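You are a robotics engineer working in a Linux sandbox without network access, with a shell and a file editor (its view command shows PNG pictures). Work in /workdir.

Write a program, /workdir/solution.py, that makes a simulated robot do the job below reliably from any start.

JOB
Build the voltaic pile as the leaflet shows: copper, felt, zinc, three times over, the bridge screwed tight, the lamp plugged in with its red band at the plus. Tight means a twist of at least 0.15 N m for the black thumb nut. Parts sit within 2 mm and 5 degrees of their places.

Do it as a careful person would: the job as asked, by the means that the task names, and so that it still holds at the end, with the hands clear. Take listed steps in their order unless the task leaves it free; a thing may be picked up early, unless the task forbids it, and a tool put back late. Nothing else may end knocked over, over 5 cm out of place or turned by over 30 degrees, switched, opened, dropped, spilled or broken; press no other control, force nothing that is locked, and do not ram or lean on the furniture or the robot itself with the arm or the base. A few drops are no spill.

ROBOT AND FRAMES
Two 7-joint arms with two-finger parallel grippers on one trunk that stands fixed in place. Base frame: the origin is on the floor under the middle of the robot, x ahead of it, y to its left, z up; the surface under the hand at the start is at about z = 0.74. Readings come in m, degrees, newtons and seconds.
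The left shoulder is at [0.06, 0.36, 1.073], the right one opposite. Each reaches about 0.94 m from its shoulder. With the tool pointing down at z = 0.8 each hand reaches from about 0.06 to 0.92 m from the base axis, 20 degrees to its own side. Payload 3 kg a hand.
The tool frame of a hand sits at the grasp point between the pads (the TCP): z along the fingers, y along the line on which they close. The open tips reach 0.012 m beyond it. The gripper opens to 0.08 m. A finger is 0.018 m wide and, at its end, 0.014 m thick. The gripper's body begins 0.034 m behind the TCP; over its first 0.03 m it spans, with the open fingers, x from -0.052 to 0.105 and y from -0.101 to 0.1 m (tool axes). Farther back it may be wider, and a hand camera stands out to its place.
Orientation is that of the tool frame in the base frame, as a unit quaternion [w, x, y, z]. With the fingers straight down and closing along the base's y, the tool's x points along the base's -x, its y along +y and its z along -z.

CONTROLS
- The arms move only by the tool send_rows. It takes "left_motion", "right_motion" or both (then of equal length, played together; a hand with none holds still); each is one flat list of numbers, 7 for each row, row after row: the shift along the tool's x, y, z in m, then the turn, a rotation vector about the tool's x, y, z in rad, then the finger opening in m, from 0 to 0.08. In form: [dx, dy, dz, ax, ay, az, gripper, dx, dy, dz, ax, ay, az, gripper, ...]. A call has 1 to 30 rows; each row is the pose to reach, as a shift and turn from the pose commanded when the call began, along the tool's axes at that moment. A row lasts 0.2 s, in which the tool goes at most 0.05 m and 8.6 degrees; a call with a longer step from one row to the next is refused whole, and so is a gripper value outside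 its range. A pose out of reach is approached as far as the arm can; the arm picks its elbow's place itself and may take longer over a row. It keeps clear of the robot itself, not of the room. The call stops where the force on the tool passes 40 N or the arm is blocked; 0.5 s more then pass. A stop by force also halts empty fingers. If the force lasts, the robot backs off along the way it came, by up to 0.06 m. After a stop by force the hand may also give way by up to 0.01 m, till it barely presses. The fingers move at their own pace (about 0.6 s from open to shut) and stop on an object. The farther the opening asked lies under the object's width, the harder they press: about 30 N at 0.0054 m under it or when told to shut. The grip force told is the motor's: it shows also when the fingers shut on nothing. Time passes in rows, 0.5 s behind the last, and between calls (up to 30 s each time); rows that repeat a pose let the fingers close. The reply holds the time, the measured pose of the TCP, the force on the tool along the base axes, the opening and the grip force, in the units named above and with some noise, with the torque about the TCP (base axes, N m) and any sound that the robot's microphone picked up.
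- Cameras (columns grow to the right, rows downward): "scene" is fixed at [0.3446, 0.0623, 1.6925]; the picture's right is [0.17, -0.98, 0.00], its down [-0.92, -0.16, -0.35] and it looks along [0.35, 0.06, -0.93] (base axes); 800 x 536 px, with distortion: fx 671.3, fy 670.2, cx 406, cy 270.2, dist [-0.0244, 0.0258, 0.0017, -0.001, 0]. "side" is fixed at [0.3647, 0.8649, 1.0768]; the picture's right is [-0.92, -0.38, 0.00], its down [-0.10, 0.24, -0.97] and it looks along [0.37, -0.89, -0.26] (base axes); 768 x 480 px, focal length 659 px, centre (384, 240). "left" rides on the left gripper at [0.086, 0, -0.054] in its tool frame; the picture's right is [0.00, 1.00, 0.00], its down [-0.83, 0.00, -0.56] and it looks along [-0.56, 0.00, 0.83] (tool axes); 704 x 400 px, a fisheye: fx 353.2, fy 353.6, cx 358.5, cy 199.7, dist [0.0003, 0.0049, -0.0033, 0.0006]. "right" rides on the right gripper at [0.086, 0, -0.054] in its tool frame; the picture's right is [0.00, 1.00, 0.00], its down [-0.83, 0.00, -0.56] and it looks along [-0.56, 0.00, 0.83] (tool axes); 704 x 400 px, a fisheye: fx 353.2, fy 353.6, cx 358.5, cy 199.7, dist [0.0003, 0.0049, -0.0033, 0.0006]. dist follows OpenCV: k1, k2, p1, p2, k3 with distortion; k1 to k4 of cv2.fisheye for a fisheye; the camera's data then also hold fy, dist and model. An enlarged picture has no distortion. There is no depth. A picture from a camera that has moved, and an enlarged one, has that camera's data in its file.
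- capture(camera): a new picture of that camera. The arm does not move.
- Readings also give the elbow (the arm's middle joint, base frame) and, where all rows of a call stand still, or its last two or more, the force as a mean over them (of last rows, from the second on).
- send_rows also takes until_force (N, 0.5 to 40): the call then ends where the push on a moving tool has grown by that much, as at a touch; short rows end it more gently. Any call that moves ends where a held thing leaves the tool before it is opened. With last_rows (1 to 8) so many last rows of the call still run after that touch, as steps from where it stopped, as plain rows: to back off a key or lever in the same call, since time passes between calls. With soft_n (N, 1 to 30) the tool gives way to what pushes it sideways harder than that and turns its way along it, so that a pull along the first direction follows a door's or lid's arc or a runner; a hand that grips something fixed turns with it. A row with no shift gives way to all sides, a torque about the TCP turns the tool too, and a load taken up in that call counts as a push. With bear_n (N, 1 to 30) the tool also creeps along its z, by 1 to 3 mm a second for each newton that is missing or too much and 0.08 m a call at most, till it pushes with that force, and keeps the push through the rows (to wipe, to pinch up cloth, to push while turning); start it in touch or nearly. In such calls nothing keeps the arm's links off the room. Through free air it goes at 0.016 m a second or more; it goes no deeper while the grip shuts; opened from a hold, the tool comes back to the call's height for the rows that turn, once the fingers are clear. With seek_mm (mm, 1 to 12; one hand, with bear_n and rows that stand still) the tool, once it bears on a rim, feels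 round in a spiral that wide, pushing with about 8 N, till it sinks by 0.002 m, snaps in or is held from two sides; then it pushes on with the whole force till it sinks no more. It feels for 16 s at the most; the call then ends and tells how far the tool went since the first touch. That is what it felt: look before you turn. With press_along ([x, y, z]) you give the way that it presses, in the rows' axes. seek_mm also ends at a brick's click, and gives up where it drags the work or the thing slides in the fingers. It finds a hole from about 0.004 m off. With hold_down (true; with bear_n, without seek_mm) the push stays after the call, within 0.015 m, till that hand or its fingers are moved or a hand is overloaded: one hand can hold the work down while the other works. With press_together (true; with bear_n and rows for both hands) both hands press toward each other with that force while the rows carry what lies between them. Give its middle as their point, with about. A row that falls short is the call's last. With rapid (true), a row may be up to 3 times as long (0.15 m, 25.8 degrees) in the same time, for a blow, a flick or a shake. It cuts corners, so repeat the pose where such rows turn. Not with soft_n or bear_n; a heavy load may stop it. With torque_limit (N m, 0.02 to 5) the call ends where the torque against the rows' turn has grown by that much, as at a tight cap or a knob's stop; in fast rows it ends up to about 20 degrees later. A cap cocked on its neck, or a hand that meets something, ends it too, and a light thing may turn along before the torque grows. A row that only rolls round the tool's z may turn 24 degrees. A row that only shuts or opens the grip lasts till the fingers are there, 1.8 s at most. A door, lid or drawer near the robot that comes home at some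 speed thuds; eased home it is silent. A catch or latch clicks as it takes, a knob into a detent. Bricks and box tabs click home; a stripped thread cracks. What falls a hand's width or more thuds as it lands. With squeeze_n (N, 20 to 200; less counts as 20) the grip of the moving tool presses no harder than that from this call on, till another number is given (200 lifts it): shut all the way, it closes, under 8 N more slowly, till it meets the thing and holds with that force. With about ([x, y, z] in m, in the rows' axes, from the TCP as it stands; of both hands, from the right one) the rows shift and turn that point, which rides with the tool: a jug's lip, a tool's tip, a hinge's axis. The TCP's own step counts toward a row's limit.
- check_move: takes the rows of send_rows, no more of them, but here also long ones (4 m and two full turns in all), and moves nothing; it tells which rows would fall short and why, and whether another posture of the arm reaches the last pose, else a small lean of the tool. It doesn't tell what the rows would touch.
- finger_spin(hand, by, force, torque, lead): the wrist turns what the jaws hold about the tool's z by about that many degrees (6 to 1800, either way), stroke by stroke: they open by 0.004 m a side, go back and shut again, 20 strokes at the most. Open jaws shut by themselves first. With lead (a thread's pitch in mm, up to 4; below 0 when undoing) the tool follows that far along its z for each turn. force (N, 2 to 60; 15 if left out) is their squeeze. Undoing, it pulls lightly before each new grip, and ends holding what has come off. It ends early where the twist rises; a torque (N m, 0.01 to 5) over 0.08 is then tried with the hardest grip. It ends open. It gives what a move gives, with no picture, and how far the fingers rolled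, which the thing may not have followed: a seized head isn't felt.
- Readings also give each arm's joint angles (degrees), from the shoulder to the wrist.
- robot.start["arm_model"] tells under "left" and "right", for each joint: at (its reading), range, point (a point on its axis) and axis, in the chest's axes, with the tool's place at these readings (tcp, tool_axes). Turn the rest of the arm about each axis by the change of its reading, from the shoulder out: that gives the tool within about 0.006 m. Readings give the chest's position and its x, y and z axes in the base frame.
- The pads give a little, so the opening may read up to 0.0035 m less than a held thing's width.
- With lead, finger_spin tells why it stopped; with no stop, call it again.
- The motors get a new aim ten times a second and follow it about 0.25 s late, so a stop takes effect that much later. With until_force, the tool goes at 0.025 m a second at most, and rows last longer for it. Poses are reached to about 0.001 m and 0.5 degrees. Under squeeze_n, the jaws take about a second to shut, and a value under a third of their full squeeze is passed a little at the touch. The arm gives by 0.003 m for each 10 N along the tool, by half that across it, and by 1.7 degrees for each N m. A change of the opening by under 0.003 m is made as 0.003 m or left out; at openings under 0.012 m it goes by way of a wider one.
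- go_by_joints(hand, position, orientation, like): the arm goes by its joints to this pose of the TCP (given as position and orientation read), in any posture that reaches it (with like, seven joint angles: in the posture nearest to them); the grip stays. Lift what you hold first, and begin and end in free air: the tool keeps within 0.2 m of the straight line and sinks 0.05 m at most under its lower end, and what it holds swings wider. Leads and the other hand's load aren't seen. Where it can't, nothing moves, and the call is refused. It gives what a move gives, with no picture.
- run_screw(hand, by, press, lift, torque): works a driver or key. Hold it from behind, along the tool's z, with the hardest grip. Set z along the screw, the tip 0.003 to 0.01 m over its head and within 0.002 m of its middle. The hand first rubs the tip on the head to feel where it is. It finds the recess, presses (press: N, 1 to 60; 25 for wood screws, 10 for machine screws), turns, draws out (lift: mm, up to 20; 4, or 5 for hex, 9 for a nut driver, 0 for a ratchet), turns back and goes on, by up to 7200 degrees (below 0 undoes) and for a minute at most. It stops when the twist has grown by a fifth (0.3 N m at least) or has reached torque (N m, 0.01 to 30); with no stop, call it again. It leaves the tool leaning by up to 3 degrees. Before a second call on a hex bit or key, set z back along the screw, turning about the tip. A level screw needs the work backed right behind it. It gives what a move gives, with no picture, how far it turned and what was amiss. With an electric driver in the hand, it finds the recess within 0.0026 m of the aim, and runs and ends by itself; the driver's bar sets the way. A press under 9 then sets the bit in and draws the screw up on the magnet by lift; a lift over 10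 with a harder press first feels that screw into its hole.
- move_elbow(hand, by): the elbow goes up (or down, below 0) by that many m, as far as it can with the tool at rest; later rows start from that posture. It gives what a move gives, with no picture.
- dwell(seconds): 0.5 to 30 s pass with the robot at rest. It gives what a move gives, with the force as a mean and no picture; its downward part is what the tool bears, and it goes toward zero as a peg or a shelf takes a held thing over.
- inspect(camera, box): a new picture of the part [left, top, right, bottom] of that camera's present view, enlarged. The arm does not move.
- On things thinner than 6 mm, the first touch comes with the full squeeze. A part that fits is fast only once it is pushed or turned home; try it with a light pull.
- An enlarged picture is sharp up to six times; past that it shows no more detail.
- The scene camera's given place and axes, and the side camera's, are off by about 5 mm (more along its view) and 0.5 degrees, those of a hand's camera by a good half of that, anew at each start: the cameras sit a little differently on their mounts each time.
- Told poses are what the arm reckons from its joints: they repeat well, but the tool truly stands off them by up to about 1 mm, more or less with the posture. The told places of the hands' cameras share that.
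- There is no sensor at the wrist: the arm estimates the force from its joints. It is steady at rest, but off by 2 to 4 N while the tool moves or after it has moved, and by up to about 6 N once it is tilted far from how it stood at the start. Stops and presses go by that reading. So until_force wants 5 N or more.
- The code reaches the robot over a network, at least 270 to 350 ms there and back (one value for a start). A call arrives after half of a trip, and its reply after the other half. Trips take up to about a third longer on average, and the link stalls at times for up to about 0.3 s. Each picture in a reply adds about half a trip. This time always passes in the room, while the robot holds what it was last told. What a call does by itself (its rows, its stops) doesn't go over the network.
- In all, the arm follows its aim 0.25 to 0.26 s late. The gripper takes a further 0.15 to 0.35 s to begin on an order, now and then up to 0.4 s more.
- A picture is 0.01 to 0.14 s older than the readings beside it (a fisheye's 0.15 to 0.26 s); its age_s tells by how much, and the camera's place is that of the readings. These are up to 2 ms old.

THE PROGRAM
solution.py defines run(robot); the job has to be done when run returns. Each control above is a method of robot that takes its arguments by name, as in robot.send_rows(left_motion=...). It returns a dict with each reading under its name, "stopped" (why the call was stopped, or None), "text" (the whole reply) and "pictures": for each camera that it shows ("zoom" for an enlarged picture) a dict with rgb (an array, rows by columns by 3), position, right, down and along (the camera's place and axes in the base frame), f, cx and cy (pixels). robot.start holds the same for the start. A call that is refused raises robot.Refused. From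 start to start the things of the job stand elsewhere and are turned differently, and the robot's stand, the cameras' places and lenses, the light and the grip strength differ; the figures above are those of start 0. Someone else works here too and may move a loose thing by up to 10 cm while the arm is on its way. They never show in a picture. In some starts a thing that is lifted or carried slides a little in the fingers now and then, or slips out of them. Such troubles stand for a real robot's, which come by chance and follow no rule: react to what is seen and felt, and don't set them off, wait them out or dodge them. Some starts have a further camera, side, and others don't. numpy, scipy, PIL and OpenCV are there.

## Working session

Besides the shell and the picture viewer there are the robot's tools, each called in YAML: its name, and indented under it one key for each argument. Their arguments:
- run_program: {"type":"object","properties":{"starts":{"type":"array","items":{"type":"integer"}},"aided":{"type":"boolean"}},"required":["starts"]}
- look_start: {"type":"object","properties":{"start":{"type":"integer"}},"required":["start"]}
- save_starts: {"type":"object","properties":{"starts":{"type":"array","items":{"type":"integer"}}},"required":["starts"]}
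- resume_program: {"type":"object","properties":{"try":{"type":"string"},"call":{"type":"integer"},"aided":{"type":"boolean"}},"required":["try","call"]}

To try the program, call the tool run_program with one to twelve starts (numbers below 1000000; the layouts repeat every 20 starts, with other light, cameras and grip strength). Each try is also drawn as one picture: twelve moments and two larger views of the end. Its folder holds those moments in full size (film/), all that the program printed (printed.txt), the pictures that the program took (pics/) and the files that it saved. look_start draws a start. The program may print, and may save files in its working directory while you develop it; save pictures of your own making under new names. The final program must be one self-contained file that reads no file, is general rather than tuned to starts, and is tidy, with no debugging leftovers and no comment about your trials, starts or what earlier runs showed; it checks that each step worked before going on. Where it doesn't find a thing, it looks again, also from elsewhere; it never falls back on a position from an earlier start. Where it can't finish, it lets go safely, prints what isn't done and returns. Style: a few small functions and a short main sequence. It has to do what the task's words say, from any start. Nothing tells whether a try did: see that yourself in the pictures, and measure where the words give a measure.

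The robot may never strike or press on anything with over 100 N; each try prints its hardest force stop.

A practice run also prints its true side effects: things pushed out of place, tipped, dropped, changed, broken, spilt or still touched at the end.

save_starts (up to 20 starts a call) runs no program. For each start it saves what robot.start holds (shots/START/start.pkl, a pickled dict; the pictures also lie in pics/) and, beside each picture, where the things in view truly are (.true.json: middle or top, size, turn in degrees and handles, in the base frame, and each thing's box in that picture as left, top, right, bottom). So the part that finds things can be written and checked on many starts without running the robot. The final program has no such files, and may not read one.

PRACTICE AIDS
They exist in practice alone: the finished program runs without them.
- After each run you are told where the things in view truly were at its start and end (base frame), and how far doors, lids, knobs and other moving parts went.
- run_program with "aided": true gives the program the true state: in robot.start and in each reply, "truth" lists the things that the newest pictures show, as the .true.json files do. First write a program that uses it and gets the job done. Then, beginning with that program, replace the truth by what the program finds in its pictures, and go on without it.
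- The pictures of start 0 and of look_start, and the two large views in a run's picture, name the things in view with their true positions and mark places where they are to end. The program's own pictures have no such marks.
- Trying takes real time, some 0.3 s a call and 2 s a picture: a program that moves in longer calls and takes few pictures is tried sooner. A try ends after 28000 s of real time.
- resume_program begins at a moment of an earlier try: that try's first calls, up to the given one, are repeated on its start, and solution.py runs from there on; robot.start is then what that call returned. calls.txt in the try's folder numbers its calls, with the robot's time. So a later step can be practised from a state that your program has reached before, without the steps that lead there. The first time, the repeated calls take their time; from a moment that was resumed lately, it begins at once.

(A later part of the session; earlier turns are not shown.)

run_program:
  starts: [200,201,202,203,204,205,206,207,208,209]

```text
start 200: the program ran to its end; ended at 1201 s after 369 calls; force stops 0; side effects: none; picture: runs/062_start200/film.png
truly, at the start (base frame, m): pile stand middle [0.664, 0.131, 0.78], turned 117.0 degrees; copper disc middle [0.813, 0.395, 0.759], turned -87.0 degrees; felt disc middle [0.669, 0.388, 0.76], turned -87.0 degrees; zinc disc middle [0.663, -0.072, 0.759], turned -90.0 degrees; copper disc middle [0.672, 0.312, 0.759], turned -87.0 degrees; felt disc middle [0.807, -0.072, 0.76], turned -90.0 degrees; zinc disc middle [0.744, 0.315, 0.759], turned -87.0 degrees; copper disc middle [0.735, -0.072, 0.759], turned -90.0 degrees; felt disc middle [0.816, 0.319, 0.76], turned -87.0 degrees; zinc disc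 middle [0.741, 0.391, 0.759], turned -87.0 degrees; brass bridge middle [0.785, -0.14, 0.759], turned 0.0 degrees; black thumb nut middle [0.778, -0.191, 0.755], turned 160.0 degrees; black thumb nut middle [0.695, -0.187, 0.755], turned -34.0 degrees; lamp plug middle [0.599, -0.166, 0.75], turned 176.0 degrees; fittings board middle [0.735, -0.125, 0.753], turned -90.0 degrees; disc board middle [0.742, 0.353, 0.75], turned -87.0 degrees
truly, at the end (base frame, m): pile stand middle [0.664, 0.13, 0.78], turned 117.0 degrees; copper disc middle [0.692, 0.075, 0.795], turned -115.0 degrees; felt disc middle [0.692, 0.075, 0.772], turned -112.0 degrees; zinc disc middle [0.692, 0.075, 0.804], turned -80.0 degrees; copper disc middle [0.691, 0.075, 0.767], turned -101.0 degrees; felt disc middle [0.692, 0.075, 0.8], turned -67.0 degrees; zinc disc middle [0.691, 0.075, 0.777], turned -100.0 degrees; copper disc middle [0.692, 0.075, 0.781], turned -86.0 degrees; felt disc middle [0.692, 0.075, 0.786], turned -111.0 degrees; zinc disc middle [0.692, 0.075, 0.791], turned -105.0 degrees; brass bridge middle [0.675, 0.107, 0.809], turned 117.0 degrees; black thumb nut middle [0.692, 0.075, 0.818], turned -91.0 degrees; black thumb nut middle [0.658, 0.141, 0.818], turned 118.0 degrees; lamp plug middle [0.628, 0.2, 0.771], turned 117.0 degrees
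The pile is built.

start 201: the program ran to its end; ended at 1515 s after 460 calls; force stops 0; side effects: none; picture: runs/062_start201/film.png
truly, at the start (base frame, m): pile stand middle [0.568, 0.141, 0.78], turned -29.0 degrees; copper disc middle [0.695, 0.385, 0.759], turned -91.0 degrees; felt disc middle [0.551, 0.388, 0.76], turned -91.0 degrees; zinc disc middle [0.562, -0.077, 0.759], turned -89.0 degrees; copper disc middle [0.55, 0.312, 0.759], turned -91.0 degrees; felt disc middle [0.706, -0.074, 0.76], turned -89.0 degrees; zinc disc middle [0.622, 0.31, 0.759], turned -91.0 degrees; copper disc middle [0.634, -0.075, 0.759], turned -89.0 degrees; felt disc middle [0.694, 0.309, 0.76], turned -91.0 degrees; zinc disc middle [0.623, 0.386, 0.759], turned -91.0 degrees; brass bridge middle [0.686, -0.142, 0.759], turned 1.0 degrees; black thumb nut middle [0.69, -0.185, 0.755], turned 144.0 degrees; black thumb nut middle [0.611, -0.195, 0.755], turned 13.0 degrees; lamp plug middle [0.467, -0.128, 0.75], turned -96.0 degrees; fittings board middle [0.635, -0.128, 0.753], turned -89.0 degrees; disc board middle [0.623, 0.348, 0.75], turned -91.0 degrees
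truly, at the end (base frame, m): pile stand middle [0.567, 0.141, 0.78], turned -30.0 degrees; copper disc middle [0.513, 0.171, 0.781], turned -124.0 degrees; felt disc middle [0.513, 0.171, 0.772], turned -120.0 degrees; zinc disc middle [0.513, 0.171, 0.777], turned -76.0 degrees; copper disc middle [0.513, 0.171, 0.795], turned -118.0 degrees; felt disc middle [0.513, 0.171, 0.8], turned -43.0 degrees; zinc disc middle [0.513, 0.171, 0.805], turned -111.0 degrees; copper disc middle [0.513, 0.171, 0.767], turned -71.0 degrees; felt disc middle [0.513, 0.171, 0.786], turned -125.0 degrees; zinc disc middle [0.513, 0.171, 0.791], turned -123.0 degrees; brass bridge middle [0.544, 0.153, 0.809], turned 150.0 degrees; black thumb nut middle [0.513, 0.171, 0.818], turned -119.0 degrees; black thumb nut middle [0.577, 0.135, 0.818], turned -140.0 degrees; lamp plug middle [0.635, 0.102, 0.771], turned -29.0 degrees; disc board middle [0.623, 0.348, 0.75], turned -91.0 degrees; orange t-shirt middle [0.589, 0.697, 0.771], its own corners (two of the hem, then the upper outer ends) [[0.621, 0.708, 0.749], [0.595, 0.715, 0.741], [0.531, 0.783, 0.741], [0.616, 0.597, 0.742]], the middle of its top edge [0.545, 0.68, 0.742], 21% lying open
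Step 11: the fingers didn't close well on the nut.
Step 13: the part slipped out of the fingers.
The pile is built.

start 202: the program ran to its end; ended at 1347 s after 420 calls; force stops 0; side effects: none; picture: runs/062_start202/film.png
truly, at the start (base frame, m): pile stand middle [0.668, -0.012, 0.78], turned -105.0 degrees; copper disc middle [0.767, 0.249, 0.759], turned -93.0 degrees; felt disc middle [0.623, 0.256, 0.76], turned -93.0 degrees; zinc disc middle [0.613, -0.222, 0.759], turned -90.0 degrees; copper disc middle [0.62, 0.18, 0.759], turned -93.0 degrees; felt disc middle [0.757, -0.222, 0.76], turned -90.0 degrees; zinc disc middle [0.692, 0.177, 0.759], turned -93.0 degrees; copper disc middle [0.685, -0.222, 0.759], turned -90.0 degrees; felt disc middle [0.764, 0.173, 0.76], turned -93.0 degrees; zinc disc middle [0.695, 0.252, 0.759], turned -93.0 degrees; brass bridge middle [0.735, -0.29, 0.759], turned 0.0 degrees; black thumb nut middle [0.75, -0.344, 0.755], turned -90.0 degrees; black thumb nut middle [0.688, -0.352, 0.755], turned -152.0 degrees; lamp plug middle [0.535, -0.289, 0.75], turned -23.0 degrees; disc board middle [0.693, 0.214, 0.75], turned -93.0 degrees; fittings board middle [0.685, -0.275, 0.753], turned -90.0 degrees
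truly, at the end (base frame, m): pile stand middle [0.667, -0.012, 0.78], turned -105.0 degrees; copper disc middle [0.683, 0.048, 0.795], turned -131.0 degrees; felt disc middle [0.684, 0.048, 0.772], turned -112.0 degrees; zinc disc middle [0.683, 0.047, 0.791], turned -68.0 degrees; copper disc middle [0.684, 0.048, 0.781], turned -102.0 degrees; felt disc middle [0.683, 0.048, 0.786], turned -77.0 degrees; zinc disc middle [0.684, 0.049, 0.777], turned -110.0 degrees; copper disc middle [0.684, 0.048, 0.767], turned -71.0 degrees; felt disc middle [0.684, 0.048, 0.8], turned -130.0 degrees; zinc disc middle [0.683, 0.049, 0.805], turned -107.0 degrees; brass bridge middle [0.673, 0.012, 0.809], turned 75.0 degrees; black thumb nut middle [0.664, -0.023, 0.818], turned 63.0 degrees; black thumb nut middle [0.684, 0.048, 0.818], turned -96.0 degrees; lamp plug middle [0.647, -0.087, 0.771], turned -105.0 degrees; orange t-shirt middle [0.639, 0.547, 0.771], its own corners (two of the hem, then the upper outer ends) [[0.671, 0.558, 0.749], [0.645, 0.565, 0.741], [0.581, 0.633, 0.741], [0.666, 0.447, 0.742]], the middle of its top edge [0.595, 0.53, 0.742], 21% lying open; fittings board middle [0.686, -0.274, 0.753], turned -90.0 degrees
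Step 11: the part slipped out of the fingers.
The pile is built.

start 203: the program ran to its end; ended at 1236 s after 369 calls; force stops 0; side effects: none; picture: runs/062_start203/film.png
truly, at the start (base frame, m): pile stand middle [0.658, 0.083, 0.78], turned 71.0 degrees; copper disc middle [0.752, 0.356, 0.759], turned -92.0 degrees; felt disc middle [0.608, 0.359, 0.76], turned -92.0 degrees; zinc disc middle [0.622, -0.127, 0.759], turned -86.0 degrees; copper disc middle [0.606, 0.283, 0.759], turned -92.0 degrees; felt disc middle [0.765, -0.117, 0.76], turned -86.0 degrees; zinc disc middle [0.678, 0.282, 0.759], turned -92.0 degrees; copper disc middle [0.693, -0.122, 0.759], turned -86.0 degrees; felt disc middle [0.75, 0.28, 0.76], turned -92.0 degrees; zinc disc middle [0.68, 0.358, 0.759], turned -92.0 degrees; brass bridge middle [0.748, -0.187, 0.759], turned 4.0 degrees; black thumb nut middle [0.767, -0.239, 0.755], turned -86.0 degrees; black thumb nut middle [0.649, -0.254, 0.755], turned 70.0 degrees; lamp plug middle [0.532, -0.215, 0.75], turned 119.0 degrees; fittings board middle [0.697, -0.175, 0.753], turned -86.0 degrees; disc board middle [0.679, 0.32, 0.75], turned -92.0 degrees
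truly, at the end (base frame, m): pile stand middle [0.658, 0.082, 0.78], turned 71.0 degrees; copper disc middle [0.637, 0.024, 0.767], turned -121.0 degrees; felt disc middle [0.636, 0.024, 0.8], turned -133.0 degrees; zinc disc middle [0.637, 0.024, 0.805], turned -77.0 degrees; copper disc middle [0.637, 0.024, 0.795], turned -124.0 degrees; felt disc middle [0.637, 0.024, 0.786], turned -62.0 degrees; zinc disc middle [0.637, 0.024, 0.791], turned -117.0 degrees; copper disc middle [0.637, 0.024, 0.781], turned -67.0 degrees; felt disc middle [0.637, 0.024, 0.772], turned -119.0 degrees; zinc disc middle [0.637, 0.025, 0.777], turned -123.0 degrees; brass bridge middle [0.649, 0.058, 0.809], turned 70.0 degrees; black thumb nut middle [0.661, 0.094, 0.818], turned 70.0 degrees; black thumb nut middle [0.637, 0.024, 0.818], turned -153.0 degrees; lamp plug middle [0.683, 0.156, 0.771], turned 71.0 degrees; orange t-shirt middle [0.639, 0.647, 0.771], its own corners (two of the hem, then the upper outer ends) [[0.671, 0.658, 0.749], [0.645, 0.665, 0.741], [0.581, 0.733, 0.741], [0.666, 0.547, 0.742]], the middle of its top edge [0.595, 0.63, 0.742], 21% lying open; disc board middle [0.679, 0.32, 0.75], turned -92.0 degrees
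The pile is built.

start 204: the program ran to its end; ended at 1286 s after 399 calls; force stops 0; side effects: none; picture: runs/062_start204/film.png
truly, at the start (base frame, m): pile stand middle [0.633, 0.207, 0.78], turned -3.0 degrees; copper disc middle [0.697, 0.456, 0.759], turned -90.0 degrees; felt disc middle [0.553, 0.456, 0.76], turned -90.0 degrees; zinc disc middle [0.56, -0.025, 0.759], turned -90.0 degrees; copper disc middle [0.554, 0.38, 0.759], turned -90.0 degrees; felt disc middle [0.704, -0.026, 0.76], turned -90.0 degrees; zinc disc middle [0.626, 0.38, 0.759], turned -90.0 degrees; copper disc middle [0.632, -0.025, 0.759], turned -90.0 degrees; felt disc middle [0.698, 0.38, 0.76], turned -90.0 degrees; zinc disc middle [0.625, 0.456, 0.759], turned -90.0 degrees; brass bridge middle [0.681, -0.094, 0.759], turned 0.0 degrees; black thumb nut middle [0.734, -0.143, 0.755], turned 130.0 degrees; black thumb nut middle [0.664, -0.138, 0.755], turned 33.0 degrees; lamp plug middle [0.495, -0.091, 0.75], turned -119.0 degrees; fittings board middle [0.632, -0.078, 0.753], turned -90.0 degrees; disc board middle [0.626, 0.418, 0.75], turned -90.0 degrees
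truly, at the end (base frame, m): pile stand middle [0.633, 0.206, 0.78], turned -3.0 degrees; copper disc middle [0.571, 0.21, 0.795], turned -121.0 degrees; felt disc middle [0.571, 0.21, 0.786], turned -116.0 degrees; zinc disc middle [0.57, 0.209, 0.804], turned -79.0 degrees; copper disc middle [0.571, 0.209, 0.767], turned -110.0 degrees; felt disc middle [0.571, 0.209, 0.799], turned -41.0 degrees; zinc disc middle [0.571, 0.209, 0.777], turned -112.0 degrees; copper disc middle [0.571, 0.209, 0.781], turned -77.0 degrees; felt disc middle [0.571, 0.209, 0.772], turned -110.0 degrees; zinc disc middle [0.571, 0.209, 0.791], turned -112.0 degrees; brass bridge middle [0.608, 0.207, 0.809], turned -3.0 degrees; black thumb nut middle [0.644, 0.205, 0.818], turned 7.0 degrees; black thumb nut middle [0.571, 0.209, 0.818], turned 112.0 degrees; lamp plug middle [0.71, 0.202, 0.771], turned -3.0 degrees; disc board middle [0.626, 0.418, 0.75], turned -90.0 degrees; orange t-shirt middle [0.589, 0.747, 0.771], its own corners (two of the hem, then the upper outer ends) [[0.621, 0.758, 0.749], [0.595, 0.765, 0.741], [0.531, 0.833, 0.741], [0.616, 0.647, 0.742]], the middle of its top edge [0.545, 0.73, 0.742], 21% lying open
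The pile is built.

start 205: the program ran to its end; ended at 1193 s after 367 calls; force stops 0; side effects: none; picture: runs/062_start205/film.png
truly, at the start (base frame, m): pile stand middle [0.6, -0.015, 0.78], turned -20.0 degrees; copper disc middle [0.757, 0.238, 0.759], turned -90.0 degrees; felt disc middle [0.613, 0.238, 0.76], turned -90.0 degrees; zinc disc middle [0.613, -0.222, 0.759], turned -90.0 degrees; copper disc middle [0.613, 0.162, 0.759], turned -90.0 degrees; felt disc middle [0.757, -0.222, 0.76], turned -90.0 degrees; zinc disc middle [0.685, 0.162, 0.759], turned -90.0 degrees; copper disc middle [0.685, -0.222, 0.759], turned -90.0 degrees; felt disc middle [0.757, 0.162, 0.76], turned -90.0 degrees; zinc disc middle [0.685, 0.238, 0.759], turned -90.0 degrees; brass bridge middle [0.735, -0.29, 0.759], turned 0.0 degrees; black thumb nut middle [0.787, -0.35, 0.755], turned -112.0 degrees; black thumb nut middle [0.591, -0.351, 0.755], turned -30.0 degrees; lamp plug middle [0.535, -0.247, 0.75], turned 141.0 degrees; fittings board middle [0.685, -0.275, 0.753], turned -90.0 degrees; disc board middle [0.685, 0.2, 0.75], turned -90.0 degrees
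truly, at the end (base frame, m): pile stand middle [0.598, -0.015, 0.78], turned -20.0 degrees; copper disc middle [0.54, 0.007, 0.795], turned -133.0 degrees; felt disc middle [0.54, 0.006, 0.772], turned -111.0 degrees; zinc disc middle [0.54, 0.006, 0.804], turned -69.0 degrees; copper disc middle [0.54, 0.006, 0.767], turned -96.0 degrees; felt disc middle [0.54, 0.006, 0.786], turned -48.0 degrees; zinc disc middle [0.54, 0.007, 0.777], turned -106.0 degrees; copper disc middle [0.54, 0.007, 0.781], turned -56.0 degrees; felt disc middle [0.54, 0.007, 0.799], turned -133.0 degrees; zinc disc middle [0.54, 0.006, 0.791], turned -112.0 degrees; brass bridge middle [0.574, -0.006, 0.809], turned 160.0 degrees; black thumb nut middle [0.609, -0.019, 0.818], turned 68.0 degrees; black thumb nut middle [0.54, 0.006, 0.818], turned 64.0 degrees; lamp plug middle [0.671, -0.042, 0.771], turned -20.0 degrees; orange t-shirt middle [0.639, 0.547, 0.771], its own corners (two of the hem, then the upper outer ends) [[0.671, 0.558, 0.749], [0.645, 0.565, 0.741], [0.581, 0.633, 0.741], [0.666, 0.447, 0.742]], the middle of its top edge [0.595, 0.53, 0.742], 21% lying open; fittings board middle [0.685, -0.275, 0.753], turned -90.0 degrees
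The pile is built.

start 206: the program ran to its end; ended at 1268 s after 392 calls; force stops 0; side effects: none; picture: runs/062_start206/film.png
truly, at the start (base frame, m): pile stand middle [0.62, 0.088, 0.78], turned 59.0 degrees; copper disc middle [0.742, 0.363, 0.759], turned -93.0 degrees; felt disc middle [0.599, 0.37, 0.76], turned -93.0 degrees; zinc disc middle [0.613, -0.122, 0.759], turned -90.0 degrees; copper disc middle [0.595, 0.294, 0.759], turned -93.0 degrees; felt disc middle [0.757, -0.122, 0.76], turned -90.0 degrees; zinc disc middle [0.667, 0.291, 0.759], turned -93.0 degrees; copper disc middle [0.685, -0.122, 0.759], turned -90.0 degrees; felt disc middle [0.738, 0.287, 0.76], turned -93.0 degrees; zinc disc middle [0.671, 0.366, 0.759], turned -93.0 degrees; brass bridge middle [0.735, -0.19, 0.759], turned 0.0 degrees; black thumb nut middle [0.778, -0.251, 0.755], turned 91.0 degrees; black thumb nut middle [0.675, -0.244, 0.755], turned -90.0 degrees; lamp plug middle [0.535, -0.122, 0.75], turned 162.0 degrees; fittings board middle [0.685, -0.175, 0.753], turned -90.0 degrees; disc board middle [0.669, 0.328, 0.75], turned -93.0 degrees
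truly, at the end (base frame, m): pile stand middle [0.619, 0.088, 0.78], turned 59.0 degrees; copper disc middle [0.588, 0.034, 0.767], turned -124.0 degrees; felt disc middle [0.588, 0.035, 0.786], turned -176.0 degrees; zinc disc middle [0.588, 0.035, 0.804], turned -76.0 degrees; copper disc middle [0.588, 0.035, 0.781], turned -116.0 degrees; felt disc middle [0.588, 0.034, 0.799], turned -60.0 degrees; zinc disc middle [0.588, 0.035, 0.777], turned -116.0 degrees; copper disc middle [0.588, 0.034, 0.795], turned -72.0 degrees; felt disc middle [0.588, 0.035, 0.772], turned -117.0 degrees; zinc disc middle [0.588, 0.034, 0.791], turned -126.0 degrees; brass bridge middle [0.606, 0.066, 0.809], turned 59.0 degrees; black thumb nut middle [0.626, 0.098, 0.818], turned -57.0 degrees; black thumb nut middle [0.588, 0.034, 0.818], turned -19.0 degrees; lamp plug middle [0.66, 0.154, 0.771], turned 59.0 degrees; disc board middle [0.669, 0.328, 0.75], turned -93.0 degrees; orange t-shirt middle [0.639, 0.647, 0.771], its own corners (two of the hem, then the upper outer ends) [[0.671, 0.658, 0.749], [0.645, 0.665, 0.741], [0.581, 0.733, 0.741], [0.666, 0.547, 0.742]], the middle of its top edge [0.595, 0.63, 0.742], 21% lying open
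Step 5: the part slipped out of the fingers.
Step 13: the plug is no longer where it was.
The pile is built.

start 207: the program ran to its end; ended at 1164 s after 369 calls; force stops 0; side effects: none; picture: runs/062_start207/film.png
truly, at the start (base frame, m): pile stand middle [0.746, -0.031, 0.78], turned 46.0 degrees; copper disc middle [0.794, 0.27, 0.759], turned -81.0 degrees; felt disc middle [0.652, 0.247, 0.76], turned -81.0 degrees; zinc disc middle [0.675, -0.223, 0.759], turned -94.0 degrees; copper disc middle [0.664, 0.172, 0.759], turned -81.0 degrees; felt disc middle [0.818, -0.233, 0.76], turned -94.0 degrees; zinc disc middle [0.735, 0.183, 0.759], turned -81.0 degrees; copper disc middle [0.746, -0.228, 0.759], turned -94.0 degrees; felt disc middle [0.806, 0.195, 0.76], turned -81.0 degrees; zinc disc middle [0.723, 0.258, 0.759], turned -81.0 degrees; brass bridge middle [0.792, -0.299, 0.759], turned -4.0 degrees; black thumb nut middle [0.778, -0.363, 0.755], turned 174.0 degrees; black thumb nut middle [0.728, -0.349, 0.755], turned -94.0 degrees; lamp plug middle [0.606, -0.344, 0.751], turned 180.0 degrees; disc board middle [0.729, 0.221, 0.75], turned -81.0 degrees; fittings board middle [0.743, -0.281, 0.753], turned -94.0 degrees
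truly, at the end (base frame, m): pile stand middle [0.713, -0.049, 0.78], turned 45.0 degrees; copper disc middle [0.67, -0.092, 0.795], turned -102.0 degrees; felt disc middle [0.669, -0.092, 0.772], turned -92.0 degrees; zinc disc middle [0.669, -0.093, 0.777], turned -75.0 degrees; copper disc middle [0.669, -0.093, 0.767], turned -104.0 degrees; felt disc middle [0.669, -0.093, 0.799], turned -65.0 degrees; zinc disc middle [0.67, -0.092, 0.791], turned -89.0 degrees; copper disc middle [0.67, -0.093, 0.781], turned -74.0 degrees; felt disc middle [0.669, -0.093, 0.786], turned -105.0 degrees; zinc disc middle [0.67, -0.093, 0.804], turned -109.0 degrees; brass bridge middle [0.695, -0.067, 0.809], turned 45.0 degrees; black thumb nut middle [0.669, -0.092, 0.818], turned -98.0 degrees; black thumb nut middle [0.722, -0.04, 0.818], turned 64.0 degrees; lamp plug middle [0.769, 0.006, 0.77], turned 45.0 degrees; orange t-shirt middle [0.689, 0.547, 0.771], its own corners (two of the hem, then the upper outer ends) [[0.721, 0.558, 0.749], [0.695, 0.565, 0.741], [0.631, 0.633, 0.741], [0.716, 0.447, 0.742]], the middle of its top edge [0.645, 0.53, 0.742], 21% lying open
The pile is built.

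start 208: the program ran to its end; ended at 1292 s after 407 calls; force stops 0; side effects: none; picture: runs/062_start208/film.png
truly, at the start (base frame, m): pile stand middle [0.643, 0.107, 0.78], turned -16.0 degrees; copper disc middle [0.687, 0.403, 0.759], turned -78.0 degrees; felt disc middle [0.546, 0.373, 0.76], turned -78.0 degrees; zinc disc middle [0.563, -0.072, 0.759], turned -90.0 degrees; copper disc middle [0.562, 0.299, 0.759], turned -78.0 degrees; felt disc middle [0.707, -0.072, 0.76], turned -90.0 degrees; zinc disc middle [0.632, 0.314, 0.759], turned -78.0 degrees; copper disc middle [0.635, -0.072, 0.759], turned -90.0 degrees; felt disc middle [0.703, 0.329, 0.76], turned -78.0 degrees; zinc disc middle [0.617, 0.388, 0.759], turned -78.0 degrees; brass bridge middle [0.685, -0.14, 0.759], turned 0.0 degrees; black thumb nut middle [0.683, -0.19, 0.755], turned -122.0 degrees; black thumb nut middle [0.625, -0.194, 0.755], turned -90.0 degrees; lamp plug middle [0.496, -0.091, 0.75], turned -159.0 degrees; fittings board middle [0.635, -0.125, 0.753], turned -90.0 degrees; disc board middle [0.625, 0.351, 0.75], turned -78.0 degrees
truly, at the end (base frame, m): pile stand middle [0.64, 0.106, 0.78], turned -15.0 degrees; copper disc middle [0.581, 0.122, 0.795], turned -109.0 degrees; felt disc middle [0.581, 0.122, 0.772], turned -111.0 degrees; zinc disc middle [0.581, 0.122, 0.791], turned -73.0 degrees; copper disc middle [0.581, 0.122, 0.781], turned -106.0 degrees; felt disc middle [0.58, 0.122, 0.8], turned -143.0 degrees; zinc disc middle [0.581, 0.122, 0.805], turned -105.0 degrees; copper disc middle [0.581, 0.122, 0.767], turned -74.0 degrees; felt disc middle [0.581, 0.122, 0.786], turned -110.0 degrees; zinc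 disc middle [0.58, 0.122, 0.777], turned -114.0 degrees; brass bridge middle [0.617, 0.112, 0.809], turned 165.0 degrees; black thumb nut middle [0.652, 0.103, 0.818], turned 44.0 degrees; black thumb nut middle [0.581, 0.122, 0.818], turned 12.0 degrees; lamp plug middle [0.716, 0.085, 0.771], turned -15.0 degrees; disc board middle [0.625, 0.351, 0.75], turned -78.0 degrees; orange t-shirt middle [0.589, 0.697, 0.771], its own corners (two of the hem, then the upper outer ends) [[0.621, 0.708, 0.749], [0.595, 0.715, 0.741], [0.531, 0.783, 0.741], [0.616, 0.597, 0.742]], the middle of its top edge [0.545, 0.68, 0.742], 21% lying open
Step 8: the part slipped out of the fingers.
Step 12: the part slipped out of the fingers.
The pile is built.

start 209: the program ran to its end; ended at 1406 s after 443 calls; force stops 0; side effects: none; picture: runs/062_start209/film.png
truly, at the start (base frame, m): pile stand middle [0.738, 0.151, 0.78], turned 144.0 degrees; copper disc middle [0.808, 0.463, 0.759], turned -87.0 degrees; felt disc middle [0.664, 0.455, 0.76], turned -87.0 degrees; zinc disc middle [0.663, -0.022, 0.759], turned -90.0 degrees; copper disc middle [0.668, 0.379, 0.759], turned -87.0 degrees; felt disc middle [0.807, -0.022, 0.76], turned -90.0 degrees; zinc disc middle [0.74, 0.383, 0.759], turned -87.0 degrees; copper disc middle [0.735, -0.022, 0.759], turned -90.0 degrees; felt disc middle [0.811, 0.387, 0.76], turned -87.0 degrees; zinc disc middle [0.736, 0.459, 0.759], turned -87.0 degrees; brass bridge middle [0.785, -0.09, 0.759], turned 0.0 degrees; black thumb nut middle [0.807, -0.129, 0.755], turned 16.0 degrees; black thumb nut middle [0.707, -0.111, 0.755], turned 12.0 degrees; lamp plug middle [0.581, -0.066, 0.75], turned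 -168.0 degrees; disc board middle [0.738, 0.421, 0.75], turned -87.0 degrees
truly, at the end (base frame, m): pile stand middle [0.737, 0.151, 0.78], turned 143.0 degrees; copper disc middle [0.786, 0.114, 0.767], turned -119.0 degrees; felt disc middle [0.786, 0.114, 0.772], turned -114.0 degrees; zinc disc middle [0.786, 0.114, 0.777], turned -78.0 degrees; copper disc middle [0.787, 0.114, 0.781], turned -114.0 degrees; felt disc middle [0.786, 0.114, 0.8], turned -122.0 degrees; zinc disc middle [0.787, 0.114, 0.791], turned -106.0 degrees; copper disc middle [0.786, 0.114, 0.795], turned -76.0 degrees; felt disc middle [0.787, 0.114, 0.786], turned -116.0 degrees; zinc disc middle [0.786, 0.114, 0.805], turned -113.0 degrees; brass bridge middle [0.758, 0.136, 0.809], turned 143.0 degrees; black thumb nut middle [0.727, 0.158, 0.818], turned 127.0 degrees; black thumb nut middle [0.787, 0.114, 0.818], turned -154.0 degrees; lamp plug middle [0.675, 0.198, 0.771], turned 143.0 degrees; disc board middle [0.738, 0.421, 0.75], turned -87.0 degrees
Step 10: the bridge is no longer where it was.
The pile is built.
```

```bash
cd /workdir; cat dev/summ.py; ls runs | tail -12; python3 dev/summ.py runs/062_* 2>&1 | tail -40
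```

```text
import sys,glob,re,numpy as np
for d in sorted(glob.glob(f'/workdir/runs/{sys.argv[1]}*'),key=lambda s:(s.split('/')[-1][:3],int(s.split('start')[1]))):
    L=open(d+'/log.txt').read().split('\n'); print('##',d.split('/')[-1],L[-2][:40],'minE',min(int(m) for l in L for m in re.findall(r' E(-?\d+)$',l)))
    step='';spins=[]
    for l in L:
        if '====' in l: step=l.split('step')[1]
        show=False
        if 'PRINT' in l and 'built' not in l: show=True
        if 'STOP' in l and ' seat ' not in l: show=True
        if 'stopped in' in l and not any(w in l for w in('screw_on','thread<plug_in','lay_down')): show=True
        if 'seek_mm' in l or 'draw_nearer' in l: show=True
        if 'press<plug_in' in l and 'snap' not in l: show=True
        m=re.search(r'fit (\w+) (\w+) .* q([\d.]+) p([\d.]+) d \[(.*)\]',l)
        if m and m[1] not in('scan',):
            dd=np.array(m[5].split(),float)
            if float(m[3])<.55 or np.linalg.norm(dd[:3])>(5 if m[1] in('pick_up','check_holder') else 3) or abs(dd[3:]).max()>5: show=True
        if "'by': 1800" in l: spins.append(re.search(r'(\d+)\.0 E',l)[1]+('T' if 'twist' in l else 'H' if 'too hard' in l else ''))
        if 'is_seated<' in l and spins and spins[-1]!='|': spins.append('|')
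        if show: print('  ',step[:9].strip(),re.sub(r'\s+',' ',l.replace('the commanded pose is now the measured one','').replace('the force on the tool changed by as much as was asked','FORCE'))[:int(sys.argv[2]) if len(sys.argv)>2 else 150])
    print('   spins',' '.join(spins))
061_start13
061_start19
062_start200
062_start201
062_start202
062_start203
062_start204
062_start205
062_start206
062_start207
062_start208
062_start209
```

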